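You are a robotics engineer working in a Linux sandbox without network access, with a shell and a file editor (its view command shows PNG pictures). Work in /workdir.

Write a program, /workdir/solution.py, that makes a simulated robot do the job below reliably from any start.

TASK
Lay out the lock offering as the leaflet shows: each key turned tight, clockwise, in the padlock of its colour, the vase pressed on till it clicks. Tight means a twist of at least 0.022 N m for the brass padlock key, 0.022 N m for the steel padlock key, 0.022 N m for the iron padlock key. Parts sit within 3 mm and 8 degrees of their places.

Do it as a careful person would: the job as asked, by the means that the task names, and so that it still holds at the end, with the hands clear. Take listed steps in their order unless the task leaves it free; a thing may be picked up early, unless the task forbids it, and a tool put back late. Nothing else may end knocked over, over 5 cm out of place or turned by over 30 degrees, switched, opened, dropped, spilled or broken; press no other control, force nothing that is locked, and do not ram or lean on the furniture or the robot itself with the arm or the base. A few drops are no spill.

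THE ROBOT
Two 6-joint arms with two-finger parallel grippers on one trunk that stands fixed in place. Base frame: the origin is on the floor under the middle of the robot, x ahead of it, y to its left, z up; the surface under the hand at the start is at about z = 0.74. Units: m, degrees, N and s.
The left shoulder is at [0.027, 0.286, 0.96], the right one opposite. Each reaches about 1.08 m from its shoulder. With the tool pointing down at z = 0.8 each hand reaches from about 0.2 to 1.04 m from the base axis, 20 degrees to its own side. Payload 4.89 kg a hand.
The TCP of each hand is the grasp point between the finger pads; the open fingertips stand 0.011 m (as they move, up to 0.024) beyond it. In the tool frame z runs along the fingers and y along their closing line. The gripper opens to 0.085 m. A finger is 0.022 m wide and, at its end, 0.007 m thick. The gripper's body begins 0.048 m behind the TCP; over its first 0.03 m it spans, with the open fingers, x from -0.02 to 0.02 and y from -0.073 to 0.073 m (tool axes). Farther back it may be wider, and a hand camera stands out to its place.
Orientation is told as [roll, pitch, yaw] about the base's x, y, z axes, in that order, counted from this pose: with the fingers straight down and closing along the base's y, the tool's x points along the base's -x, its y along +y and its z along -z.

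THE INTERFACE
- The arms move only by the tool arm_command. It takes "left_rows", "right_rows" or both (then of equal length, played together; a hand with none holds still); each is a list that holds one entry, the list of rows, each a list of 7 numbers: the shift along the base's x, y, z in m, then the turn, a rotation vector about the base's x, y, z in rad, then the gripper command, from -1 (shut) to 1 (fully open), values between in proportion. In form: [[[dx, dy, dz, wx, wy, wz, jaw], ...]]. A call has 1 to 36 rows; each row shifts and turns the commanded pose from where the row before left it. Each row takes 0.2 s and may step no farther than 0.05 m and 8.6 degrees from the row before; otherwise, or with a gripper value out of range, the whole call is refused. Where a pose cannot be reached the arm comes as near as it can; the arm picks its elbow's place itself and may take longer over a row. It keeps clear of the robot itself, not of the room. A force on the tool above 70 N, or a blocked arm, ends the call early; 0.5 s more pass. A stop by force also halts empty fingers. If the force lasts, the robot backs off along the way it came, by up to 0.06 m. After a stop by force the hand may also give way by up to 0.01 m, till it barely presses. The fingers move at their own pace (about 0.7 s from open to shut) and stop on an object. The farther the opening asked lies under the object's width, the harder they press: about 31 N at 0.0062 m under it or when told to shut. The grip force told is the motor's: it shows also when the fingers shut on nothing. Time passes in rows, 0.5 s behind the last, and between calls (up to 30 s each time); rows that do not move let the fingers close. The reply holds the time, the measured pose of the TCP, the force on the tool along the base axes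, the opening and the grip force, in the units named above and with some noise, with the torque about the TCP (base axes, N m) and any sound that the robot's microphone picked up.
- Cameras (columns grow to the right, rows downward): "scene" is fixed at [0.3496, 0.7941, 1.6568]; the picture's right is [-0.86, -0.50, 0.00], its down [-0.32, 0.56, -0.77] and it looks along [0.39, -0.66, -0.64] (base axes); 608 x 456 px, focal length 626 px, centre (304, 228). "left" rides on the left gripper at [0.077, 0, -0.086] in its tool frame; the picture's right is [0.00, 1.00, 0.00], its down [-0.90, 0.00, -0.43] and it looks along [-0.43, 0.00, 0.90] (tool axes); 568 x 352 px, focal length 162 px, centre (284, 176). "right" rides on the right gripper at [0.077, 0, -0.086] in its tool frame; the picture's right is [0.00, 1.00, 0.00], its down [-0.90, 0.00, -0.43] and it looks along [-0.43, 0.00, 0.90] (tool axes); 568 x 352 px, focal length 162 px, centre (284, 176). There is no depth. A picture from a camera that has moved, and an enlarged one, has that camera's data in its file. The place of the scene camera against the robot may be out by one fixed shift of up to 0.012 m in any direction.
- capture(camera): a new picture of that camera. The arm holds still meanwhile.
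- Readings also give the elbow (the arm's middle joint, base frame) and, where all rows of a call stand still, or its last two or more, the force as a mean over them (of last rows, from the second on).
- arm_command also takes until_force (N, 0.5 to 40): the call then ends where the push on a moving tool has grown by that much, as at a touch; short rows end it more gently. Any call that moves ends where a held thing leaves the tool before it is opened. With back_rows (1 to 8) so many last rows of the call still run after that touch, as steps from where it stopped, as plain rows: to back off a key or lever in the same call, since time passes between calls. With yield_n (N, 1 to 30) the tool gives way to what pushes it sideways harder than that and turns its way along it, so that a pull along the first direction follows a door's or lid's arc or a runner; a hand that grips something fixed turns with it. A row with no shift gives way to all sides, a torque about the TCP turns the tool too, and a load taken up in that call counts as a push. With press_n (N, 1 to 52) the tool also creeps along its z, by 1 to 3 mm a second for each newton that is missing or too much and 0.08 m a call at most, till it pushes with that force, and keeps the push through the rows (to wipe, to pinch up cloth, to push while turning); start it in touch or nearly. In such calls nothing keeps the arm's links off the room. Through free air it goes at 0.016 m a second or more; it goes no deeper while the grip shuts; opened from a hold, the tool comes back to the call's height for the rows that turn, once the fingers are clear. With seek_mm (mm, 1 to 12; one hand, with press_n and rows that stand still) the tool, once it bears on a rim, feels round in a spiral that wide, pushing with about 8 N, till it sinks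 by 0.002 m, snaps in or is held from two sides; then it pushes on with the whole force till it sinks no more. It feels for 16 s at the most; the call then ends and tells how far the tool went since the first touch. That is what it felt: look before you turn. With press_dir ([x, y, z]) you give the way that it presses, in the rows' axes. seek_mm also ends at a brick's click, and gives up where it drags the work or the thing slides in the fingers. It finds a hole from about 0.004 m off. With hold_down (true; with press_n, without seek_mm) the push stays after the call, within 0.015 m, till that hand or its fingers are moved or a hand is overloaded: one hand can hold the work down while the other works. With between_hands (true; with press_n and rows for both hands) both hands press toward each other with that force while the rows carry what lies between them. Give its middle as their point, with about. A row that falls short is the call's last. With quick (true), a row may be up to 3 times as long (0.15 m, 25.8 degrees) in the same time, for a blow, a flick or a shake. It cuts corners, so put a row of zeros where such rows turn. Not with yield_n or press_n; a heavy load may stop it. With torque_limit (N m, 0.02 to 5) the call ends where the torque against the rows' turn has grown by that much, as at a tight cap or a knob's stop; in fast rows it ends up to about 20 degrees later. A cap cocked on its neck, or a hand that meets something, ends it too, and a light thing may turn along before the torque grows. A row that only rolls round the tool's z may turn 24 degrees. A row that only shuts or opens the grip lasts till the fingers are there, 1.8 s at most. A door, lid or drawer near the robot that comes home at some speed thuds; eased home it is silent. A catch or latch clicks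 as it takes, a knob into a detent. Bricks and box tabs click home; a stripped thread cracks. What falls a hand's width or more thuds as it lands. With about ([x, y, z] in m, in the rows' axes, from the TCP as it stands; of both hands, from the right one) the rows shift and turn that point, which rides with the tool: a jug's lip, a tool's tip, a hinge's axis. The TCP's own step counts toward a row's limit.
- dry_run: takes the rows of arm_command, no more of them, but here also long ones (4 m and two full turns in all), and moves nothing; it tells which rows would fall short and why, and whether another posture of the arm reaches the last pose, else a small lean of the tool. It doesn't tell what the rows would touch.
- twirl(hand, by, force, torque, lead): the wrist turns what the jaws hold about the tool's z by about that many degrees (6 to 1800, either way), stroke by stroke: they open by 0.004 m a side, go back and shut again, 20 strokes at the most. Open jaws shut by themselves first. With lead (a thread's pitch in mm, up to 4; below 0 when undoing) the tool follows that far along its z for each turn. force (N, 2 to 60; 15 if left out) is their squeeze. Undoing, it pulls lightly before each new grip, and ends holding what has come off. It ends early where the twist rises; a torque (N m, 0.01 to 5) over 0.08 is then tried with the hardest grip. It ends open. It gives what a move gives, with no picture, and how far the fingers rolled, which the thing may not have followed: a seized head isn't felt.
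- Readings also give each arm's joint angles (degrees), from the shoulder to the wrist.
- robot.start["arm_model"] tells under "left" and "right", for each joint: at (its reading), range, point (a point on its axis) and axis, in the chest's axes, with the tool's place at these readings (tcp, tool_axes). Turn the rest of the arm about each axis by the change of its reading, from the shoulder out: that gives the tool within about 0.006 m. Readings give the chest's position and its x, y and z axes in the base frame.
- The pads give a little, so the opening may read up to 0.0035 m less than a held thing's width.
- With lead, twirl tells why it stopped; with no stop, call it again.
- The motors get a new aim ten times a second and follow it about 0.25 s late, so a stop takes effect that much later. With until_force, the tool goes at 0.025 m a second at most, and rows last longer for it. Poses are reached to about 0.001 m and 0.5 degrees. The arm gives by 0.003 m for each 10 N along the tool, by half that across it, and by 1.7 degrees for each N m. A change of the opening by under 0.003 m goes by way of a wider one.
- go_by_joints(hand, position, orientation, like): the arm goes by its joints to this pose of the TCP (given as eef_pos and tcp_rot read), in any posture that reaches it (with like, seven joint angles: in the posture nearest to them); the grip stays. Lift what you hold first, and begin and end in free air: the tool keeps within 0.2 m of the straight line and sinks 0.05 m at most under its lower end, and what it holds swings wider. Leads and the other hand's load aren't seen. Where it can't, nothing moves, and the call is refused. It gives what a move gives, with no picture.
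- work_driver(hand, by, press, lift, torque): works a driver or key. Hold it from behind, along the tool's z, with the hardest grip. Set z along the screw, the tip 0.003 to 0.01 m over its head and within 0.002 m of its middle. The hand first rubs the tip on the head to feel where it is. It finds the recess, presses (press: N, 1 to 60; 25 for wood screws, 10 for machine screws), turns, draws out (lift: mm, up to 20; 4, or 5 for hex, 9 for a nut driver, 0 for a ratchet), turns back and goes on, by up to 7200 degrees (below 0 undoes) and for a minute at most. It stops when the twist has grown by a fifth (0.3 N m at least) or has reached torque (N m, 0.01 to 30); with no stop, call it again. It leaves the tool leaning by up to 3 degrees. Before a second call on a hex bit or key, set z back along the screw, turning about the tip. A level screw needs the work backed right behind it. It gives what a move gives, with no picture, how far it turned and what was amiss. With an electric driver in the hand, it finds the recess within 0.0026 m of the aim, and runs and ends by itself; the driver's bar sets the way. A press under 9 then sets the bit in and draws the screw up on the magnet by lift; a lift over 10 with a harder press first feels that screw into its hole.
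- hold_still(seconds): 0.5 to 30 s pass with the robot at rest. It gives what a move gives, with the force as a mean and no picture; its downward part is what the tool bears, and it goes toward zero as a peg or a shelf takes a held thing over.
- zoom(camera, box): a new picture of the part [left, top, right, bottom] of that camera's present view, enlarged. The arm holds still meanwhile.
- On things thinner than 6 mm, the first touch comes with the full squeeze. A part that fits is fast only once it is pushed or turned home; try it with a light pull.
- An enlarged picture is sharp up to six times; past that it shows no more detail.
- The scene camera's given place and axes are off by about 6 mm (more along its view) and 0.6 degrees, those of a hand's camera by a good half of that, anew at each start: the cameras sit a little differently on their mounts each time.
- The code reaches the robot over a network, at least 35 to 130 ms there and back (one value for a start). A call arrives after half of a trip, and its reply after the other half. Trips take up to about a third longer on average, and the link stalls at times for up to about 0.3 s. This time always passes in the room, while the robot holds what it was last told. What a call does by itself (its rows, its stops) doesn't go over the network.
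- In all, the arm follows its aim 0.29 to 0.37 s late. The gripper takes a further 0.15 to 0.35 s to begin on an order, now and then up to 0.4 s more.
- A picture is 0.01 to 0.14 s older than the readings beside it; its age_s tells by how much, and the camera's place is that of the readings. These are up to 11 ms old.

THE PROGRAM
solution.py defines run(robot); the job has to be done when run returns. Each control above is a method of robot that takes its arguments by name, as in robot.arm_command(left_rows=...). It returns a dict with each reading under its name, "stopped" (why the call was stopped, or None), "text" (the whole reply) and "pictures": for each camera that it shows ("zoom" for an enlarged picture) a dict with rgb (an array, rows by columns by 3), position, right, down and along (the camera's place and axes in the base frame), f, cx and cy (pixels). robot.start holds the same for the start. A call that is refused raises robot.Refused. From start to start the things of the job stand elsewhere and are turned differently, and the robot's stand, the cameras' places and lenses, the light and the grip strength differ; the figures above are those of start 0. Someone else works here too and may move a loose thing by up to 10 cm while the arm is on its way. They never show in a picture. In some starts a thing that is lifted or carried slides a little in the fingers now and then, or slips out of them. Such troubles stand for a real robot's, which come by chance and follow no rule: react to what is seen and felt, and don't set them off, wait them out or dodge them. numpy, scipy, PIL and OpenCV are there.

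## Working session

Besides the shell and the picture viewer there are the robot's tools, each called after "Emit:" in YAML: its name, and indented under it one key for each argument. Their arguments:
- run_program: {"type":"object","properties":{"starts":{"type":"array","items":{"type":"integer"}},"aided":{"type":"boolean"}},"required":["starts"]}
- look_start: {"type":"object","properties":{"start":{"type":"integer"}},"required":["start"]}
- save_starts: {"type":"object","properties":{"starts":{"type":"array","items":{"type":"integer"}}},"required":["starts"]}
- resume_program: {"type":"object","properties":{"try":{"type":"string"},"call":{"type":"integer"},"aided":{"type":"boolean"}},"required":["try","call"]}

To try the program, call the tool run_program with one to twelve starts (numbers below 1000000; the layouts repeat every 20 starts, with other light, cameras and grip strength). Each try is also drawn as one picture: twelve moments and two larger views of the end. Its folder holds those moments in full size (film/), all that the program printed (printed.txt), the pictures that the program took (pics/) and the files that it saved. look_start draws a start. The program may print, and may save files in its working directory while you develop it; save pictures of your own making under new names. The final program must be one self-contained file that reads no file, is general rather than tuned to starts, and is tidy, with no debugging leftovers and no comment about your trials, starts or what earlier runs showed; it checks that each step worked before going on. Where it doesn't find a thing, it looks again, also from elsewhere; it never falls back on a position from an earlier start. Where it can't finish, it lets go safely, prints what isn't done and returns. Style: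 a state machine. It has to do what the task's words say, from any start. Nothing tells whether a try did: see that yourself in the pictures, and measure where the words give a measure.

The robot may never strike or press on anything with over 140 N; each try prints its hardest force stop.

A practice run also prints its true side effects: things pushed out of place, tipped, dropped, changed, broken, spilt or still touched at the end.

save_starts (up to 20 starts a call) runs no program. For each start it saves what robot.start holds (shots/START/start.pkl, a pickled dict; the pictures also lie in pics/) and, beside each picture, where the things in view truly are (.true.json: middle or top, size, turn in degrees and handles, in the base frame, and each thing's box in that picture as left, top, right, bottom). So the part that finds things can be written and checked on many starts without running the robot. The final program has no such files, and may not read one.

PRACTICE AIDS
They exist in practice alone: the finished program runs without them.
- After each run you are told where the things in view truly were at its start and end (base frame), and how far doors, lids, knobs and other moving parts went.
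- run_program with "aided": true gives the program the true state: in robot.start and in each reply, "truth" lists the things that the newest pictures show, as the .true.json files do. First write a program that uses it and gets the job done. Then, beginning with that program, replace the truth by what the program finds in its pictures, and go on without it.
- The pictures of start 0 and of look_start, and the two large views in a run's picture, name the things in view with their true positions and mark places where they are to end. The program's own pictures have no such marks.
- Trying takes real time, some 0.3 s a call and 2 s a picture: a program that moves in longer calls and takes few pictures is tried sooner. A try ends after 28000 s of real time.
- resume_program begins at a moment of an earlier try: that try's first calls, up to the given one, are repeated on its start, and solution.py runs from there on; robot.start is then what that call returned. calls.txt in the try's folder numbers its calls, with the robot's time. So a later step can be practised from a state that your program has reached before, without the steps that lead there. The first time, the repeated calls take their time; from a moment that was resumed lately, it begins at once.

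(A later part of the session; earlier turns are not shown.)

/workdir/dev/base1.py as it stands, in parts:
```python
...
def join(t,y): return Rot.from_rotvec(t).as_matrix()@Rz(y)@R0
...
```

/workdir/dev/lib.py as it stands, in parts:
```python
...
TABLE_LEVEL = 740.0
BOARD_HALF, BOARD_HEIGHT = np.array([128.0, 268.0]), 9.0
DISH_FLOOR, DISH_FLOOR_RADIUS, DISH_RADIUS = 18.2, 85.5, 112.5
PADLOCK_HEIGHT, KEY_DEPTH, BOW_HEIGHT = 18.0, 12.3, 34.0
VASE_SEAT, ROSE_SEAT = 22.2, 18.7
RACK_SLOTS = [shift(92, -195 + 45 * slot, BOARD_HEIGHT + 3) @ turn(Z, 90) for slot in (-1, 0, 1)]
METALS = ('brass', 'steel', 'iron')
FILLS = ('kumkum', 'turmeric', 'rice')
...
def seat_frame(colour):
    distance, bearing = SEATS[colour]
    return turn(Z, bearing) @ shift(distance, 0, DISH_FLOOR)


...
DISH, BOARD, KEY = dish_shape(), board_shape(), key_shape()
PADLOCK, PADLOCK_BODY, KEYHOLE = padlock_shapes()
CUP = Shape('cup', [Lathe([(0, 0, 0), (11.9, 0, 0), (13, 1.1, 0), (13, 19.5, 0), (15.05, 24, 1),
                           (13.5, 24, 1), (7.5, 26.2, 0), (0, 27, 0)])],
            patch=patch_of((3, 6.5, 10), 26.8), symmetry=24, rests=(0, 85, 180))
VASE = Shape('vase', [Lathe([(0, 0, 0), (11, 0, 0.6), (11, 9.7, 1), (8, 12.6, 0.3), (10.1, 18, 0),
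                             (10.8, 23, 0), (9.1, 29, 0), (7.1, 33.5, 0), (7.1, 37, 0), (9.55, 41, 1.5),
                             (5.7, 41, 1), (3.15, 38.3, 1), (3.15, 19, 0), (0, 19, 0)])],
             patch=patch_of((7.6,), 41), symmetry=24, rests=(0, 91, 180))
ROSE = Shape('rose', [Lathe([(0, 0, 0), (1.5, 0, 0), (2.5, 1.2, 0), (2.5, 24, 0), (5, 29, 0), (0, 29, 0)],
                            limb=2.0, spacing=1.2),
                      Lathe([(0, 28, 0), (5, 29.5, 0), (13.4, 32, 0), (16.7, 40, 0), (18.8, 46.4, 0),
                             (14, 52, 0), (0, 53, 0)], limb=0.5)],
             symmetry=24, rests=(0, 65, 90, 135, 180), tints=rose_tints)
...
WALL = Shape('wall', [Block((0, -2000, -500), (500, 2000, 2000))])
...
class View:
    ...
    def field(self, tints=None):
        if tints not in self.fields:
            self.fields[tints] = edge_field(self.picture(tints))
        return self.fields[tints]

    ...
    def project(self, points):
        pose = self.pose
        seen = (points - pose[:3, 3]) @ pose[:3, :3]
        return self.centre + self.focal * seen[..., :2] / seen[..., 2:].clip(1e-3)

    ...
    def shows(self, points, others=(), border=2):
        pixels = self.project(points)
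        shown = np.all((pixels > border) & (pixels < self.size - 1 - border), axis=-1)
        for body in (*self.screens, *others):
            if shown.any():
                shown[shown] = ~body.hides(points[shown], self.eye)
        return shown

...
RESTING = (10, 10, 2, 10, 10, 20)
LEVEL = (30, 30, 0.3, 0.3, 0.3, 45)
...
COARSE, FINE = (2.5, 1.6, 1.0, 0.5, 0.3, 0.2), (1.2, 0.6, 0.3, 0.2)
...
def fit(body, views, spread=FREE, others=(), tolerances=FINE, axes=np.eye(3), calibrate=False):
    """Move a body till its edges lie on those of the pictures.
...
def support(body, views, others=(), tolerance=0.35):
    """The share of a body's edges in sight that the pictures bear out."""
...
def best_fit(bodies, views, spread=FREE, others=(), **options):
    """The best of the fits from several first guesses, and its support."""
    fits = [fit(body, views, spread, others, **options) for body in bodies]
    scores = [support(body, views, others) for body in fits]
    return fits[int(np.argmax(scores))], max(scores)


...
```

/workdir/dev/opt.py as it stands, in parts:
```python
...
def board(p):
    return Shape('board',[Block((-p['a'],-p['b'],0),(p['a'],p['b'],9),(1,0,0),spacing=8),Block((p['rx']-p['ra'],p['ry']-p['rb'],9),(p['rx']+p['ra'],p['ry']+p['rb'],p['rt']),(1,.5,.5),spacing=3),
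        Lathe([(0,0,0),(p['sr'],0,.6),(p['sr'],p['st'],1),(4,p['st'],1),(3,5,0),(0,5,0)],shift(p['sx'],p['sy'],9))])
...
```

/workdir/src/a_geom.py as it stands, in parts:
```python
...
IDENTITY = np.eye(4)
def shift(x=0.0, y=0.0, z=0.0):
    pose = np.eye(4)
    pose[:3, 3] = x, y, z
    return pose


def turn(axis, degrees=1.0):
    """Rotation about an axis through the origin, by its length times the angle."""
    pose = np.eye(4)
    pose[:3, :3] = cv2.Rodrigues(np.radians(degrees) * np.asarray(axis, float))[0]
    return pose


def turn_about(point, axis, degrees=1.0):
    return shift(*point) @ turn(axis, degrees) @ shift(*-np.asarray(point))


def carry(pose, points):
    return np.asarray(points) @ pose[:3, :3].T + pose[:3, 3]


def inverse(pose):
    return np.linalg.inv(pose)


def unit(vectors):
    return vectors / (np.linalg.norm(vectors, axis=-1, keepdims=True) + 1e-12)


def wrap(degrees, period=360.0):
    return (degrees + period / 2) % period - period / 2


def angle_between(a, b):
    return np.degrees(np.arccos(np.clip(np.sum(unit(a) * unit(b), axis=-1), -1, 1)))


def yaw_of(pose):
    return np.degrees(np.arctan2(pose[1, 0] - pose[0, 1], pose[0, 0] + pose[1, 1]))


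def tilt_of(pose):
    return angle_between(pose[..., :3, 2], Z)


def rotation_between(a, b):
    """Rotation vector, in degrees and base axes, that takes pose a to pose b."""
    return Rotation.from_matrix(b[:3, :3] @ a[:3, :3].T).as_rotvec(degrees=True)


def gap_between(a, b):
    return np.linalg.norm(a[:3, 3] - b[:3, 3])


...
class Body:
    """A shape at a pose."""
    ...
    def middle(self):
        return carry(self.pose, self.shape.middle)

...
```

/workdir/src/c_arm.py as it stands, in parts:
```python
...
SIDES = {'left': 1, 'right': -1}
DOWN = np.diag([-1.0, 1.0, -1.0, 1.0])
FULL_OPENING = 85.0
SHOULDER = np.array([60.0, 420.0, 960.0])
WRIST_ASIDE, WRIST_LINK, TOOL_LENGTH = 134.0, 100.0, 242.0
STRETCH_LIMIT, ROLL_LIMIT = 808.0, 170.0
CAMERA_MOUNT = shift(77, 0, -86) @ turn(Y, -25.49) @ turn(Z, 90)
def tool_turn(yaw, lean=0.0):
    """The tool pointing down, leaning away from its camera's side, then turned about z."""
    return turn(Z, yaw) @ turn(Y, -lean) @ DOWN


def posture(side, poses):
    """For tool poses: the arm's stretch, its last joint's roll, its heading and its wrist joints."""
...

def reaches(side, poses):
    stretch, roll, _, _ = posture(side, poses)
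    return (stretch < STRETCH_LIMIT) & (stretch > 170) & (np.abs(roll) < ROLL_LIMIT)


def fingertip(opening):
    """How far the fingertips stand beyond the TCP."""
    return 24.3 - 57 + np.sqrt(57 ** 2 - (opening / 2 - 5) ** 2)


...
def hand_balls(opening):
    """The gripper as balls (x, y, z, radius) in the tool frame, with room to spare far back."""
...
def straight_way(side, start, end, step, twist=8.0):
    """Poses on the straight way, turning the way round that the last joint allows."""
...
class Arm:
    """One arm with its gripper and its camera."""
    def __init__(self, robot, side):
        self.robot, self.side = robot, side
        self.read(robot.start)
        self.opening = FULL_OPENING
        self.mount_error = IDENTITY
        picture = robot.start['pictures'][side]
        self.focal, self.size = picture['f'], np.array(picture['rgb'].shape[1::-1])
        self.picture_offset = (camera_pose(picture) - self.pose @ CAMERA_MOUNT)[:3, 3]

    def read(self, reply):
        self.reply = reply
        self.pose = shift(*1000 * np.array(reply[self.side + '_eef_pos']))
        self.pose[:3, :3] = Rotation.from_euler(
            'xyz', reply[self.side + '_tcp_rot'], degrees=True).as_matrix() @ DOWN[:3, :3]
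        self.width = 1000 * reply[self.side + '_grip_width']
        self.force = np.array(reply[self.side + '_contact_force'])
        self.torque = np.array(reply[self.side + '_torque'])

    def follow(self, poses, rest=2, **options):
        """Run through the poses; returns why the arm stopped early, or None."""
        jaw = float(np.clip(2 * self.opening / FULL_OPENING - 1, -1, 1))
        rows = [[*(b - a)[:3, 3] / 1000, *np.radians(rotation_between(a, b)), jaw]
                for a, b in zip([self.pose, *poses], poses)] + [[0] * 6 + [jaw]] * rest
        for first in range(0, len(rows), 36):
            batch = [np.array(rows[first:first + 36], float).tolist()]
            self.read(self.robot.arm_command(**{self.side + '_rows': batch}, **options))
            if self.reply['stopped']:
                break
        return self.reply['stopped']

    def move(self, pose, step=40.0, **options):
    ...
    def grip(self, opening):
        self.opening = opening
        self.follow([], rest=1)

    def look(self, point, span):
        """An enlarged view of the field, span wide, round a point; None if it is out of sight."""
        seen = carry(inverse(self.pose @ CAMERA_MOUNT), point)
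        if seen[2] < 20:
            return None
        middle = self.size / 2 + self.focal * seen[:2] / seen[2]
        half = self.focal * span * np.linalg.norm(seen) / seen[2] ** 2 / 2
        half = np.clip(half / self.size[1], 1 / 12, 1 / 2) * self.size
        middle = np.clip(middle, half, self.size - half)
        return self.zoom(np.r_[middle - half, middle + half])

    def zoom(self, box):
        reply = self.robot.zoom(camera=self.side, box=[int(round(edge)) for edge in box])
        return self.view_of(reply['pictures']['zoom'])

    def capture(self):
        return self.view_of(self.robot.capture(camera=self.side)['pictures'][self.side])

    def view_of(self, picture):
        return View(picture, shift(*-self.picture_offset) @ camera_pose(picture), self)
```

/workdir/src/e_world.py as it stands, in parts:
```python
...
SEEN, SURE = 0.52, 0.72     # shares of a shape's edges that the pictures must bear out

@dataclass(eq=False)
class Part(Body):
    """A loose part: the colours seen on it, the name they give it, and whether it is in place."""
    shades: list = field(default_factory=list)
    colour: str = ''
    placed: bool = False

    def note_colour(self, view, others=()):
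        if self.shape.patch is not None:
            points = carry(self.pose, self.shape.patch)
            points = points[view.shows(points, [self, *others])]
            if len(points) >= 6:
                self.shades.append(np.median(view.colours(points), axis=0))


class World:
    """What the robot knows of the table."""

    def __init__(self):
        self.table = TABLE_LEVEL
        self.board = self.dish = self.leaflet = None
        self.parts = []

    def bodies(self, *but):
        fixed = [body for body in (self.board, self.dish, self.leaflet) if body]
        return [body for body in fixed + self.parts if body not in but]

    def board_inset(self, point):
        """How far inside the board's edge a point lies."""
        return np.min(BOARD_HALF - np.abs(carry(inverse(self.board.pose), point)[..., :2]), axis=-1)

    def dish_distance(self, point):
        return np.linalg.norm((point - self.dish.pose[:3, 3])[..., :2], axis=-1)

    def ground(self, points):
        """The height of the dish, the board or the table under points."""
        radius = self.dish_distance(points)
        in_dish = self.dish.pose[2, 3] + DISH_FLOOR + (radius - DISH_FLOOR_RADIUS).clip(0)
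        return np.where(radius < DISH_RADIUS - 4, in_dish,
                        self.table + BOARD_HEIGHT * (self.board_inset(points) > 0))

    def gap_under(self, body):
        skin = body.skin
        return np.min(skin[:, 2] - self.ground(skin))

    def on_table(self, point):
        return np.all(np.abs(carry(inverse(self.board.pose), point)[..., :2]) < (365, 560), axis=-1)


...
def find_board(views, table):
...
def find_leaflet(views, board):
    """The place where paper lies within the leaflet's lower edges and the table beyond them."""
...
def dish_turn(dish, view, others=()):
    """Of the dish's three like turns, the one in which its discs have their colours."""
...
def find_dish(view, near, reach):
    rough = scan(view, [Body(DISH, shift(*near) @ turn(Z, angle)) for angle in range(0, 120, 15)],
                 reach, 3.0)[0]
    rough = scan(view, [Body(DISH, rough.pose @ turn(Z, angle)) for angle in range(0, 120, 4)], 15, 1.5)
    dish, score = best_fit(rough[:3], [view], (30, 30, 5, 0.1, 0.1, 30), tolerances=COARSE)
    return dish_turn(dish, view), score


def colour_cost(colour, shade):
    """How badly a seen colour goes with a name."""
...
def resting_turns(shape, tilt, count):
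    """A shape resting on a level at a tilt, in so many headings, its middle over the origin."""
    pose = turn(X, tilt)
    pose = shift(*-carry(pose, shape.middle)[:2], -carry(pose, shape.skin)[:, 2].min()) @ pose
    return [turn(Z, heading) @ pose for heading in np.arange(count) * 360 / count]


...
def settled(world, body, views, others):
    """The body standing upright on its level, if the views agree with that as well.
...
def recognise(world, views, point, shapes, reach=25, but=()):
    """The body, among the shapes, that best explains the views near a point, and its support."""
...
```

View /workdir/v/a.png

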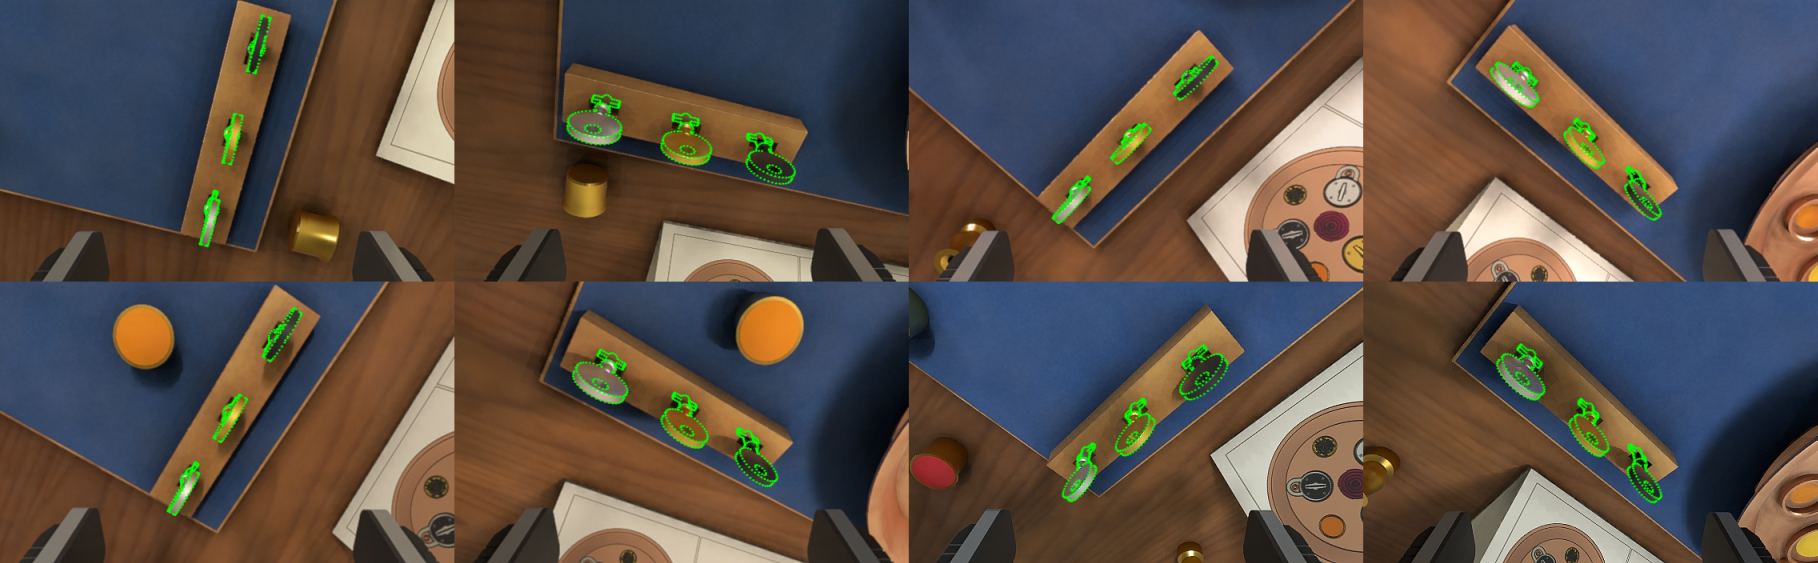

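```bash
cd /workdir; python - <<'E'
s=open('src/c_arm.py').read()
s=s.replace("STRETCH_LIMIT, ROLL_LIMIT = 808.0, 170.0","STRETCH_LIMIT, ROLL_LIMIT = 811.0, 173.0")
s=s.replace('''def reaches(side, poses):
    stretch, roll, _, _ = posture(side, poses)
    return (stretch < STRETCH_LIMIT) & (stretch > 170) & (np.abs(roll) < ROLL_LIMIT)
''','''def reserve(side, poses):
    """What is left of the arm's stretch, in millimetres, or of its roll, in degrees."""
    stretch, roll, _, _ = posture(side, poses)
    return np.min([STRETCH_LIMIT - stretch, stretch - 200, ROLL_LIMIT - np.abs(roll)], axis=0)
''')
s=s.replace('''        self.robot, self.side = robot, side
        self.read(robot.start)
''','''        self.robot, self.side = robot, side
        self.sounds = []
        self.read(robot.start)
''')
s=s.replace('''        self.reply = reply
        self.pose =''','''        self.pose =''')
s=s.replace('''        self.force = np.array(reply[self.side + '_contact_force'])
        self.torque = np.array(reply[self.side + '_torque'])
''','''        self.torque = np.array(reply[self.side + '_torque'])
        if reply.get('heard'):
            self.sounds.append(str(reply['heard']))
''')
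s=s.replace('''            self.read(self.robot.arm_command(**{self.side + '_rows': batch}, **options))
            if self.reply['stopped']:
                break
        return self.reply['stopped']
''','''            reply = self.robot.arm_command(**{self.side + '_rows': batch}, **options)
            self.read(reply)
            if reply['stopped']:
                return reply['stopped']
        return None
''')
s=s.replace('''        """An enlarged view of the field, span wide, round a point; None if it is out of sight."""
        seen = carry(inverse(self.pose @ CAMERA_MOUNT), point)
        if seen[2] < 20:
            return None
''','''        """An enlarged view of the field, span high, round a point."""
        seen = carry(inverse(self.pose @ CAMERA_MOUNT @ self.mount_error), point)
''')
s=s.replace('''        return self.zoom(np.r_[middle - half, middle + half])

    def zoom(self, box):
        reply = self.robot.zoom(camera=self.side, box=[int(round(edge)) for edge in box])
        return self.view_of(reply['pictures']['zoom'])
''','''        box = [int(round(edge)) for edge in np.r_[middle - half, middle + half]]
        return self.view_of(self.robot.zoom(camera=self.side, box=box)['pictures']['zoom'])
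''')
open('src/c_arm.py','w').write(s)

s=open('src/e_world.py').read()
a=s.index('@dataclass(eq=False)\nclass Part'); b=s.index('    def board_inset')
s=s[:a]+'''@dataclass(eq=False)
class Part(Body):
    """A loose part: the shades seen on it and the colour they stand for, the body that it has
    been seated on, how far it has been turned there, and whether it is fast."""
    shades: list = field(default_factory=list)
    colour: str = ''
    base: Body = None
    turned: float = 0.0
    fast: bool = False

    @property
    def name(self):
        return f'{self.colour} {self.shape.name}'.strip()

    def note_colour(self, views, others):
        if self.shape.patch is None or (self.shape is CUP and tilt_of(self.pose) > 40):
            return
        points = carry(self.pose, self.shape.patch)
        for view in views:
            shown = points[view.shows(points, [self, *others])]
            if len(shown) >= 6:
                self.shades.append(np.median(view.colours(shown), axis=0))


class World:
    """What the robot knows of the table."""

    def __init__(self):
        self.table = TABLE_LEVEL
        self.board = self.dish = self.leaflet = self.wall = None
        self.parts = []

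    def bodies(self, *but):
        fixed = [body for body in (self.board, self.dish, self.leaflet, self.wall) if body]
        return [body for body in fixed + self.parts if body not in but]

    def all_of(self, shape):
        return [part for part in self.parts if part.shape is shape]

    def find(self, shape, colour=''):
        return next((part for part in self.all_of(shape) if part.colour == colour), None)

    def riders(self, body):
        """The parts seated on a body, and those seated on them."""
        seated = [part for part in self.parts if part.base is body]
        return seated + [rider for part in seated for rider in self.riders(part)]

    def move(self, body, pose):
        for rider in self.riders(body):
            rider.pose = pose @ inverse(body.pose) @ rider.pose
        body.pose = pose

    def name_colours(self, shape, colours):
        """Share out the colours that no seated part has, by the shades seen."""
        parts = [part for part in self.all_of(shape) if not part.base]
        free = [c for c in colours if not any(p.base and p.colour == c for p in self.all_of(shape))]
        costs = [[np.median([colour_cost(colour, shade) for shade in part.shades] or [0])
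                  for colour in free] for part in parts]
        for row, column in zip(*linear_sum_assignment(np.reshape(costs, (len(parts), len(free))))):
            parts[row].colour = free[column]

'''+s[b:]
open('src/e_world.py','w').write(s)
E
cat > src/f_plan.py <<'E'
# --------------------------------------------------------------------------- planning

HOVER = 70.0        # the height over a place from which the hand goes straight down
LEAST_ROOM = 1.2    # the smallest gap that the hand leaves to anything
MOST_LEAN = 68.0


@dataclass(frozen=True)
class Hold:
    """A way to take a shape between the pads: the height of the gripped place on its axis, how far
    the fingertips reach beyond that, its width there, and the opening to come and go with."""
    height: float
    depth: float
    width: float
    opening: float
    cost: float = 0.0
    aside: float = 0.0          # of the gripped place from the pads' middle line
    pitch: float = 0.0          # the tool's lean from the axis that shows the shape best
    spins: tuple = (0,)         # the closing directions that differ on the shape


ALL_ROUND = tuple(range(0, 360, 15))
KEY_BY_FACES = Hold(BOW_HEIGHT, 9, 4, 15, cost=1.0)
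KEY_BY_RIM = Hold(BOW_HEIGHT, 7, 24.6, 31.5, pitch=15, spins=(90,))
HOLDS = {
    PADLOCK: [Hold(12, 5, 40, 49, spins=ALL_ROUND), Hold(14.5, 4, 40, 48, 0.8, spins=ALL_ROUND)],
    KEY: [KEY_BY_RIM, KEY_BY_FACES],
    CUP: [Hold(23, 12, 29.6, 38), Hold(23, 7, 29.6, 38, 0.4), Hold(23, 4, 29.6, 37, 1.0),
          Hold(23, 5, 29.6, 37, 1.5, 5), Hold(23, 5, 29.6, 37, 1.5, -5)],
    VASE: [Hold(23, 8, 21, 30), Hold(23, 4, 21, 30, 0.8),
           Hold(23, 4, 21, 30, 1.2, 5), Hold(23, 4, 21, 30, 1.2, -5)],
    ROSE: [Hold(43, 12, 35.6, 48, pitch=7.5), Hold(42, 6, 35.6, 47, 0.6, pitch=7.5),
           Hold(38, 4, 35.6, 47, 1.5)],
}


@dataclass
class Place:
    """Where a part may be put: a seat in the frame of a base, or on the table if there is none.
    Coming down, the part meets the base at entry above the seat."""
    seat: np.ndarray
    base: Body = None
    entry: float = 0.0

    @property
    def pose(self):
        return self.base.pose @ self.seat if self.base else self.seat


@dataclass
class Plan:
    """An arm, a hold, the tool's pose in the part's frame, and where the part is to go."""
    cost: float
    side: str
    hold: Hold
    grasp: np.ndarray
    place: Place = None
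    swing: float = 0.0


def room(world, points, radii, obstacles):
    """The least gap, up to 15, from each row of balls to the table and the obstacles."""
    radii = np.broadcast_to(radii, points.shape[:-1])
    gaps = points[..., 2] - world.table - radii
    rows, columns = np.indices(gaps.shape).reshape(2, -1)
    points, radii = points.reshape(-1, 3), radii.ravel()
    for body in obstacles:
        skin = body.skin
        near = np.arange(len(points))
        for axis in (2, 1, 0):
            low, high = skin[:, axis].min() - 15, skin[:, axis].max() + 15
            near = near[(points[near, axis] + radii[near] > low) & (points[near, axis] - radii[near] < high)]
        if len(near):
            at = rows[near], columns[near]
            gaps[at] = np.minimum(gaps[at], body.distance(points[near]) - radii[near])
    return gaps.min(axis=-1).clip(None, 15)


def arm_balls(side, tools, opening, load=None):
    """The hand, the wrist and a body held in the tool frame, as balls for each tool pose."""
    balls = hand_balls(round(opening))
    if load:
        balls = np.vstack([balls, np.insert(load.skin[::3], 3, 1.0, axis=1)])
    points = np.einsum('nij,mj->nmi', tools[:, :3, :3], balls[:, :3]) + tools[:, None, :3, 3]
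    return np.concatenate([points, posture(side, tools)[3]], axis=1), np.r_[balls[:, 3], 62, 62, 62]


def lowest(side, tools, opening, load=None):
    points, radii = arm_balls(side, tools, opening, load)
    return np.min(points[..., 2] - radii, axis=1)


@lru_cache(maxsize=None)
def grasps_of(shape, hold):
    """Tool poses in the shape's frame, in rows of those that are alike to it, and each row's cost."""
    kinds = list(itertools.product(np.arange(-180, 180, 7.5), hold.spins))
    reach = shift(hold.aside, 0, hold.depth - fingertip(hold.width))
    grasps = np.array([shift(z=hold.height) @ tool_turn(spin, pitch) @ reach for pitch, spin in kinds])
    costs = np.array([hold.cost + min(abs(pitch - hold.pitch), 20) / 15 for pitch, _ in kinds])
    return like_turns(shape) @ grasps[:, None], costs


@lru_cache(maxsize=None)
def like_turns(shape):
    return np.array([turn(Z, 360 * k / shape.symmetry) for k in range(shape.symmetry)])


def grasp_costs(world, side, part, pose, grasps, hold):
    """What each grasp of the part at a pose costs; infinite if the hand cannot come and go so."""
    tools = pose @ grasps.reshape(-1, 4, 4)
    lean = angle_between(tools[:, :3, 2], -Z)
    spare = np.minimum(reserve(side, tools), reserve(side, shift(z=HOVER) @ tools))
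    gaps = np.where((lean < MOST_LEAN) & (spare > 6), 15.0, -np.inf)
    others = world.bodies(part)
    stages = [(0, hold.width, others)] + [(lift, hold.opening, [*others, Body(part.shape, pose)])
                                          for lift in (0, 8, 20, 40, HOVER)]
    for lift, opening, obstacles in stages:
        clear = gaps > LEAST_ROOM
        if clear.any():
            balls = arm_balls(side, shift(z=lift) @ tools[clear], opening)
            gaps[clear] = np.minimum(gaps[clear], room(world, *balls, obstacles))
    costs = (lean / 30) ** 2 + ((30 - spare).clip(0) / 24) ** 2 + (3.2 - gaps).clip(0)
    return np.where(gaps > LEAST_ROOM, costs, np.inf).reshape(grasps.shape[:-2])


def cheapest(plans):
    return min((plan for plan in plans if np.isfinite(plan.cost)), key=lambda plan: plan.cost, default=None)


def plan_transfer(world, part, places, sides=SIDES):
    """The best way to take the part from where it is to one of the places, or None."""
    plans = []
    for side, hold in itertools.product(sides, HOLDS[part.shape]):
        grasps, costs = grasps_of(part.shape, hold)
        taking = grasp_costs(world, side, part, part.pose, grasps, hold)
        usable = np.isfinite(taking.min(axis=1))
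        grasps, costs, taking = grasps[usable], costs[usable], taking[usable]
        for place in places if usable.any() else ():
            leaving = grasp_costs(world, side, part, place.pose, grasps, hold)
            totals = costs + taking.min(axis=1) + leaving.min(axis=1)
            row = np.argmin(totals)
            plans.append(Plan(totals[row], side, hold, grasps[row, np.argmin(taking[row])], place))
    return cheapest(plans)


def plan_release(world, part, plan, grasp, places):
    """The best place, and the best of the like turns, to put down a part that is held by grasp."""
    grasps = like_turns(part.shape) @ grasp
    plans = []
    for place in places:
        costs = grasp_costs(world, plan.side, part, place.pose, grasps, plan.hold)
        costs += [np.linalg.norm(rotation_between(part.pose @ grasp, place.pose @ other)) / 300
                  for other in grasps]
        plans.append(Plan(costs.min(), plan.side, plan.hold, grasps[np.argmin(costs)], place))
    return cheapest(plans)


def plan_stroke(world, key, wanted, active):
    """The grasp with which the key is best turned clockwise, by as much of wanted as can be."""
    plans = []
    for side, hold in itertools.product(SIDES, HOLDS[KEY]):
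        grasps = grasps_of(KEY, hold)[0].reshape(-1, 4, 4)
        grasps = grasps[angle_between(grasps[:, :3, 2], -Z) < 40]
        worst = np.zeros(len(grasps))
        for swing in np.linspace(0, wanted, int(wanted / 9) + 2):
            worst = np.maximum(worst, grasp_costs(world, side, key, key.pose @ turn(Z, -swing), grasps, hold))
            grasps, worst = grasps[np.isfinite(worst)], worst[np.isfinite(worst)]
            if not len(grasps):
                break
            if swing == wanted or 20 < swing < wanted - 45:
                cost = worst.min() + 2.5 * (hold is KEY_BY_RIM) + 0.3 * (side != active)
                cost += (swing < wanted) * (1 + 3 * (1 - swing / wanted))
                plans.append(Plan(cost, side, hold, grasps[np.argmin(worst)], swing=swing))
    return cheapest(plans)


def free_spots(world, part):
    """Level points with room all round that both arms reach well, best first and well apart."""
    x, y = np.meshgrid(np.arange(430, 800, 15.0), np.arange(-330, 331, 15.0))
    points = np.c_[x.ravel(), y.ravel(), np.zeros(x.size)]
    points[:, 2] = world.ground(points)
    points = points[(np.abs(world.board_inset(points)) > 50) & world.on_table(points)]
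    free = np.min([np.linalg.norm(points[:, None, :2] - body.middle[:2], axis=-1)[:, 0] - 25
                   for body in world.parts if body is not part]
                  + [world.dish_distance(points) - DISH_RADIUS, world.leaflet.distance(points)]
                  + [solid.distance(carry(inverse(world.board.pose), points)) for solid in BOARD.solids[1:]],
                  axis=0)
    scores = free.clip(None, 110) - 0.15 * np.linalg.norm(points[:, :2] - (560, 0), axis=1)
    found = []
    for index in np.argsort(-scores):
        if free[index] > 45 and all(np.linalg.norm(points[index] - other) > 120 for other in found):
            found.append(points[index])
    return found[:3]


def rest_places(shape, spot, lying):
    """Ways to leave a shape at a spot on the table: upright, or lying on its side."""
    tilt = min(shape.rests, key=lambda rest: abs(rest - 90)) if lying else 0
    count = 12 if lying or shape.symmetry < 24 else 1
    return [Place(shift(*spot) @ pose) for pose in resting_turns(shape, tilt, count)]


def plan_rest(world, part):
    """A move to a free spot that makes the part easier to place: stood up there if that can be
    done, else laid there so that it can be stood up next."""
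    spots = free_spots(world, part)
    for spot in spots:
        plan = plan_transfer(world, part, rest_places(part.shape, spot, False))
        if plan:
            return plan
    for spot in spots:
        upright, start = rest_places(part.shape, spot, False)[::3], part.pose
        handy = []
        for place in rest_places(part.shape, spot, True):
            part.pose = place.pose
            handy += [place] if plan_transfer(world, part, upright) else []
        part.pose = start
        plan = plan_transfer(world, part, handy)
        if plan:
            return plan
    return None


def route(world, arm, target, opening, load=None, but=()):
    """Poses that take the hand to a target over and round everything, or None."""
    obstacles = world.bodies(*but)
    ends = np.array([arm.pose, target])
    needed = min(12, room(world, *arm_balls(arm.side, ends, opening, load), obstacles).min() - 2)
    floor = min(world.table + 58, lowest(arm.side, ends, opening, load).min() - 2)
    for height, back in itertools.product((0, 170, 230, 310), (0, 60, 160)):
        corners = [shift(-back, 0, max(0, world.table + height - end[2, 3])) @ end for end in ends]
        stops = [arm.pose, *corners, target]
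        way = [pose for a, b in zip(stops, stops[1:]) if not np.allclose(a, b)
               for pose in [a, *straight_way(arm.side, a, b, 30 if load else 42)]][1:] or [target]
        poses = np.array(way)
        if (reserve(arm.side, poses).min() > min(0, reserve(arm.side, ends).min() - 1)
                and lowest(arm.side, poses, opening, load).min() > floor
                and room(world, *arm_balls(arm.side, poses, opening, load), obstacles).min() > needed):
            return way
    return None


def viewpoints(world, side, point, distance, wish, earlier=(), but=()):
    """Tool poses from which the camera sees a point between the open fingers, best first: near the
    wished yaw (from the arm's heading) and lean, and from another side than the earlier views."""
    yaws, leans = (grid.ravel() for grid in np.meshgrid(np.arange(-165, 180, 15), np.arange(-30, 41, 10)))
    target = CAMERA_MOUNT[:3, 3] + distance * np.array([-0.342, 0, 0.94])
    poses = np.array([shift(*point) @ tool_turn(yaw, lean) @ shift(*-target) for yaw, lean in zip(yaws, leans)])
    usable = (reserve(side, poses) > 6) & (lowest(side, poses, FULL_OPENING) > world.table + 66)
    usable &= room(world, *arm_balls(side, poses, FULL_OPENING), world.bodies()) > 12
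    eyes = carry(IDENTITY, (poses @ CAMERA_MOUNT)[:, :3, 3])
    heading = posture(side, shift(*point) @ DOWN)[2]
    costs = np.abs(wrap(yaws - heading - wish[0])) + 2.0 * np.abs(leans - wish[1])
    for view in earlier:
        costs += 6 * (34 - angle_between(eyes - point, view.eye - point)).clip(0)
    sight = point + unit(eyes - point)[:, None] * np.arange(24, 150, 6)[:, None]
    costs += 12 * (12 - room(world, sight, 0.0, world.bodies(*but))).clip(0)
    return poses[usable][np.argsort(costs[usable])]


E
cat > src/g_job.py <<'E'
# --------------------------------------------------------------------------- the job

STEPS = [(PADLOCK, METALS), (KEY, METALS), (CUP, FILLS), (VASE, ('',)), (ROSE, ('',))]
STILL_THERE = 0.36      # the share of its edges that shows a body where it was expected
MOST_SETBACKS, MOST_SEARCHES, MOST_STEPS = 6, 3, 400
KEY_TRAVEL, KEY_TWIST = 180.0, 0.08


class State(Enum):
    SURVEY = auto()
    CALIBRATE = auto()
    SEARCH = auto()
    CHOOSE = auto()
    PLAN = auto()
    PICK = auto()
    CARRY = auto()
    PUT = auto()
    VERIFY = auto()
    TIGHTEN = auto()
    STRAIGHTEN = auto()
    RECOVER = auto()
    RELOCATE = auto()
    REVIEW = auto()
    FINISH = auto()
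    DONE = auto()


class Setback(Exception):
    """A step did not go as planned."""


def parking(side):
    return shift(450, SIDES[side] * 520, 1030) @ DOWN


class Job:
    """The state machine; each state is the method of its name and returns the next state."""

    def __init__(self, robot):
        self.robot, self.world = robot, World()
        self.arms = {side: Arm(robot, side) for side in SIDES}
        self.arm = self.arms['left']
        self.part = self.plan = None
        self.grasp = None           # the tool's pose in the frame of the part that it holds
        self.wide_views, self.calibrated = [], False
        self.setbacks, self.searches, self.reviews = Counter(), Counter(), 0

    def run(self):
        state = State.SURVEY
        for step in itertools.count():
            if step == MOST_STEPS:
                state = State.FINISH
            try:
                state = getattr(self, state.name.lower())()
            except (Setback, self.robot.Refused) as trouble:
                name = self.part.name if self.part else 'the search'
                print(f'{name}, {state.name.lower()}: {trouble}')
                self.setbacks[name] += 1
                state = State.DONE if state is State.FINISH else State.RECOVER
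            if state is State.DONE:
                return self.report()

    def report(self):
        undone = [f'{colour} {shape.name}'.strip() for shape, colours in STEPS for colour in colours
                  if not self.is_done(self.world.find(shape, colour))]
        print('Not done: ' + ', '.join(undone) if undone else 'The lock offering is laid out.')

    @staticmethod
    def is_done(part):
        return bool(part and part.base and (part.fast or part.shape not in (KEY, VASE)))

    # ----- moving

    @property
    def load(self):
        """The held part in the tool's frame."""
        return None if self.grasp is None else Body(self.part.shape, inverse(self.grasp))

    def use(self, side):
        """Make an arm the working one, with the other out of its way."""
        for other, arm in self.arms.items():
            if other != side and gap_between(arm.pose, parking(other)) > 20:
                self.arm = arm
                self.travel(parking(other))
        self.arm = self.arms[side]

    def follow(self, poses, **options):
        """Move the working arm; tells whether a stop that was asked for came."""
        stopped = self.arm.follow(poses, **options)
        if self.load:
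            self.part.pose = self.arm.pose @ self.load.pose
            if self.arm.width < max(1.5, 0.7 * self.plan.hold.width):
                self.grasp = None
                raise Setback('it slipped out of the fingers')
        if stopped and not options:
            raise Setback(f'the arm stopped ({stopped})')
        return bool(stopped)

    def move(self, pose, step=25.0, **options):
        return self.follow(straight_way(self.arm.side, self.arm.pose, pose, step), **options)

    def settle(self, pose):
        """Go to a pose nearby and trim what the move leaves over."""
        for _ in range(5):
            if (gap_between(self.arm.pose, pose) < 0.45
                    and np.linalg.norm(rotation_between(self.arm.pose, pose)) < 0.6):
                break
            self.move(pose, 12)

    def try_travel(self, target, opening=FULL_OPENING):
        """Go over everything to a target, if there is a way."""
        if not self.load:
            self.arm.opening = opening
        way = route(self.world, self.arm, target, self.arm.width if self.load else opening,
                    self.load, [self.part] if self.load else [])
        if way:
            self.follow(way)
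            if gap_between(self.arm.pose, target) > 12:
                raise Setback('the arm fell short')
        return bool(way)

    def travel(self, target, opening=FULL_OPENING):
        if not self.try_travel(target, opening):
            raise Setback('there is no clear way')

    def rise(self):
        """Straight up, gently at first, till the hand and its load are over the loose parts."""
        start = self.arm.pose
        low = lowest(self.arm.side, start[None], self.arm.width, self.load)[0]
        height = self.world.ground(start[:3, 3]) + HOVER - low if self.world.dish else 0
        if height > 5:
            height = max(height, HOVER - 15)
            self.follow([shift(z=z) @ start for z in (2, 5, 10, 16, 24, 36, (36 + height) / 2, height)])

    def let_go(self):
        self.grasp = None
        self.arm.grip(max(self.plan.hold.opening, self.arm.width + 6))
        self.rise()

    # ----- looking

    def arm_for(self, point):
        """The working arm if it reaches a point with ease, else the nearer one."""
        distance = {side: np.linalg.norm((point - SHOULDER * [1, sign, 1])[:2]) for side, sign in SIDES.items()}
        return self.arm.side if distance[self.arm.side] < 860 else min(distance, key=distance.get)

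    def inspect(self, point, span, but=(), wishes=((-45, 0, 185), (45, 10, 185)), side=None):
        """Close views of a point from several sides; a wish is a yaw, a lean and a distance."""
        self.use(side or self.arm_for(point))
        views = []
        for *wish, distance in wishes:
            poses = (pose for farther in (0, 70, 160) for pose in viewpoints(
                self.world, self.arm.side, point, distance + farther, wish, views, but)[:4])
            if any(self.try_travel(pose) for pose in poses):
                views.append(self.arm.look(point, span))
        if not views:
            raise Setback('there is no place to look from')
        return views

    def track(self, body, views, spread=LEVEL, tolerances=COARSE):
        """Refit a body near its last pose; tells whether it is still there."""
        others = self.world.bodies(body)
        fitted = fit(body, views, spread, others, tolerances)
        there = support(fitted, views, others) > STILL_THERE
        if there:
            self.world.move(body, fitted.pose)
        return there

    def track_load(self, view):
        """Find how the part lies in the fingers now."""
        part, tool = self.part, view.tool
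        options = dict(others=self.world.bodies(part), axes=tool[:3, :3])
        expected = Body(part.shape, self.arm.pose @ self.load.pose)
        body, score = best_fit([expected], [view], (1.0, 0.4, 1.0, 1.5, 4, 1.5), **options)
        if score < 0.6:
            pinch = carry(tool, (0, 0, fingertip(self.arm.width) - self.plan.hold.depth))
            guesses = [Body(part.shape, shift(*x * tool[:3, 0] + z * tool[:3, 2])
                            @ turn_about(pinch, tool[:3, 1], angle) @ expected.pose)
                       for x, z, angle in itertools.product((-4, 0, 4), (-3, 0, 3, 6), (-24, -12, 0, 12, 24))]
            guesses.sort(key=lambda guess: -support(guess, [view], options['others'], 1.0))
            slid, slid_score = best_fit(guesses[:6], [view], (3, 0.5, 3, 2, 10, 2), tolerances=COARSE, **options)
            if slid_score > score + 0.06:
                body, score = slid, slid_score
        if score > 0.3:
            part.pose, self.grasp = body.pose, inverse(body.pose) @ self.arm.pose

    def look_wide(self, centre, offsets):
        """A wide view with each hand from each offset ahead of a centre."""
        views = []
        for side in sorted(SIDES, key=lambda side: side != self.arm.side):
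            self.use(side)
            for ahead, aside, height in offsets:
                pose = shift(centre[0] + ahead, centre[1] + SIDES[side] * aside, TABLE_LEVEL + height) @ DOWN
                while reserve(side, pose) < 8 and pose[0, 3] > 400:
                    pose = shift(-10) @ pose
                if self.try_travel(pose):
                    views.append(self.arm.capture())
        return views

    # ----- finding things

    def survey(self):
        """Find the board, the leaflet and the dish, and take wide views of the table."""
        world = self.world
        round_ = self.searches['table'] % 3
        self.searches['table'] += 1
        if not world.board:
            world.board = find_board(self.look_wide((610 + 90 * round_, 0), [(0, 200, 310)]), world.table)
        if not world.board:
            raise Setback('the board is not in sight')
        offsets = [[(-125, 230, 310), (140, 230, 310)], [(-220, 120, 230), (10, 330, 230), (200, 330, 290)],
                   [(-230, 330, 280), (-30, 100, 290), (190, 130, 320)]][round_]
        views = self.wide_views = self.look_wide(world.board.pose[:3, 3], offsets)
        world.board.pose = (find_board(views, world.table) or world.board).pose
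        world.leaflet = find_leaflet(views, world.board)
        world.wall = Body(WALL, shift(world.board.pose[0, 3] + WALL_BEHIND_BOARD, 0, world.table))
        self.locate_dish()
        return State.SEARCH if self.calibrated else State.CALIBRATE

    def locate_dish(self):
        world = self.world
        near = world.dish.pose[:3, 3] if world.dish else world.board.pose[:3, 3] + BOARD_HEIGHT * Z
        view = min(self.wide_views, key=lambda view: np.linalg.norm(view.project(near) - view.size * (0.5, 0.3)))
        dish, score = find_dish(view, near, 140)
        if score < 0.3:
            raise Setback('the dish is not in sight')
        if not world.dish:
            world.dish = dish
        elif world.riders(world.dish):
            world.move(world.dish, min((dish.pose @ turn(Z, third) for third in (0, 120, 240)),
                                       key=lambda pose: abs(wrap(yaw_of(pose) - yaw_of(world.dish.pose)))))
        else:
            world.dish.pose = dish.pose

    def calibrate(self):
        """Find how each camera sits on its hand, from views of the empty dish."""
        world = self.world
        wishes = [(0, -20, 330), (-100, 0, 200), (0, 20, 165), (100, 0, 200), (40, 20, 380)]
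        for side in sorted(SIDES, key=lambda side: side != self.arm.side):
            views = self.inspect(world.dish.pose[:3, 3] + DISH_FLOOR * Z, 190, [world.dish], wishes, side)
            dish = world.dish
            for tolerances in ((5, 3.5, 2.5, 1.6), COARSE):
                dish = fit(dish, views, (30, 30, 0.5, 0.05, 0.05, 30), (), tolerances, calibrate=True)
            if support(dish, views) < 0.45:
                self.arm.mount_error = IDENTITY
                raise Setback('the dish does not fit its pictures')
            dish = dish_turn(dish, views[0])
            world.dish.pose = shift(*dish.pose[:2, 3], world.table + BOARD_HEIGHT) @ turn(Z, yaw_of(dish.pose))
        world.board = fit(world.board, self.wide_views, LEVEL, world.bodies(world.board), (3, 2, 1))
        world.leaflet = fit(world.leaflet, self.wide_views, LEVEL, (), (3, 2))
        self.calibrated = True
        return State.SEARCH

    def missing(self):
        return [shape for shape, colours in STEPS if len(self.world.all_of(shape)) < len(colours)]

    def add(self, body, views):
        part = Part(body.shape, body.pose)
        part.note_colour(views, self.world.bodies())
        self.world.parts.append(part)

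    def search_rack(self):
        world = self.world
        slots = [Body(KEY, world.board.pose @ slot) for slot in RACK_SLOTS]
        views = self.inspect(slots[1].middle, 140, [world.board])
        self.track(world.board, views)
        for slot in RACK_SLOTS:
            key = Body(KEY, world.board.pose @ slot)
            if all(gap_between(key.pose, other.pose) > 20 for other in world.all_of(KEY)):
                key = fit(key, views, (8, 8, 0.3, 2, 2, 8), world.bodies(), COARSE)
                if support(key, views, world.bodies()) > 0.45:
                    self.add(key, views)

    def search(self):
        """Look closely at each spot that nothing known explains, till all parts are found."""
        world = self.world
        if KEY in self.missing():
            self.search_rack()
        tried = []
        while self.missing() and len(tried) < 24:
            candidates = [(score - np.linalg.norm(point - self.arm.pose[:3, 3]) / 3000, point)
                          for view in self.wide_views for score, point in spots(world, view)
                          if all(np.linalg.norm((point - other)[:2]) > 22 for other in tried)]
            if not candidates:
                break
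            point = max(candidates, key=lambda candidate: candidate[0])[1]
            views = self.inspect(point, 125)
            body, _ = recognise(world, views, point, self.missing(), 32)
            tried.append(body.middle if body else point)
            if body:
                self.add(body, views)
        return State.CHOOSE

    def relocate(self):
        """Look for the part round its last place; if it is gone, search for its kind anew."""
        world, part = self.world, self.part
        point = np.r_[part.middle[:2], world.ground(part.middle) + 15]
        views = self.inspect(point, 150, [part])
        if world.dish_distance(point) < DISH_RADIUS and not self.track(world.dish, views):
            return State.SURVEY
        body, score = best_fit([part], views, RESTING, world.bodies(part), tolerances=COARSE)
        if score < SEEN or (world.gap_under(body) > 8 and world.dish_distance(point) > DISH_RADIUS):
            body, _ = recognise(world, views, point, [part.shape], 45, [part])
        if not body:
            world.parts = [other for other in world.parts if other is not part
                           and (other.base or other.shape is not part.shape)]
            return State.SURVEY
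        part.pose = settled(world, body, views, world.bodies(part)).pose
        part.note_colour(views, world.bodies(part))
        return self.judge()

    # ----- deciding

    def home(self, part):
        """The part's place in the offering; None while what it goes on is not there."""
        world = self.world
        if part.shape is KEY:
            place = Place(shift(z=PADLOCK_HEIGHT - KEY_DEPTH), world.find(PADLOCK, part.colour), KEY_DEPTH)
        elif part.shape is ROSE:
            place = Place(shift(z=ROSE_SEAT), world.find(VASE), 23)
        elif part.shape is VASE:
            return Place(shift(z=VASE_SEAT), world.dish, 9.5)
        else:
            return Place(seat_frame(part.colour), world.dish, 7) if part.colour else None
        return place if self.is_done(place.base) else None

    def choose(self):
        """Take up the first thing in the leaflet's order that is not done."""
        world = self.world
        self.part = None
        for shape, colours in STEPS:
            if shape in self.missing() and self.searches[shape.name] < MOST_SEARCHES:
                self.searches[shape.name] += 1
                return State.SURVEY
            world.name_colours(shape, colours)
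            waiting = [part for part in world.all_of(shape) if not self.is_done(part)
                       and self.home(part) and self.setbacks[part.name] < MOST_SETBACKS]
            if waiting:
                self.part = min(waiting, key=lambda part: (not part.base, self.setbacks[part.name] // 2))
                return State.TIGHTEN if shape is KEY and self.part.base else State.PLAN
        return State.REVIEW

    def misfit(self, part):
        """How far a part is from its place: sideways, upward, tilted and turned."""
        offset = inverse(self.home(part).pose) @ part.pose
        turned = wrap(yaw_of(offset), 360 / part.shape.symmetry) if part.shape.symmetry < 24 else 0.0
        return np.linalg.norm(offset[:2, 3]), offset[2, 3], tilt_of(offset), turned

    def judge(self):
        """Decide from the part's measured pose whether it is seated, and what it needs next."""
        part, place = self.part, self.home(self.part)
        if not place:
            return State.CHOOSE
        aside, above, tilt, turned = self.misfit(part)
        loose = part.shape is ROSE
        if aside > 2.6 + 2 * loose or abs(above) > 2.2 + 2 * loose or tilt > 5 + 7 * loose or (
                part.shape is PADLOCK and abs(turned) > 20):
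            part.base, part.turned, part.fast = None, 0.0, False
            return State.CHOOSE
        part.base = place.base
        print(f'{part.name}: {aside:.1f} mm off, {above:.1f} mm up, tilted {tilt:.1f}, turned {turned:.1f}')
        if part.shape is KEY:
            part.turned += wrap(-turned - part.turned, 180)
            part.fast &= part.turned > KEY_TRAVEL - 8
            if part.fast:
                self.part = part.base
                return self.judge()
        if part.shape is PADLOCK and (abs(turned) > 3 or aside > 1.9) and self.setbacks['turning ' + part.name] < 3:
            self.setbacks['turning ' + part.name] += 1
            return State.STRAIGHTEN
        return State.CHOOSE

    def plan(self):
        pass
E
grep -n "Counter\|^import\|^from" src/a_geom.py
```

```text
7:import itertools
8:from dataclasses import dataclass, field
9:from enum import Enum, auto
10:from functools import lru_cache
12:import cv2
13:import numpy as np
14:from scipy.optimize import linear_sum_assignment
15:from scipy.spatial.transform import Rotation
```

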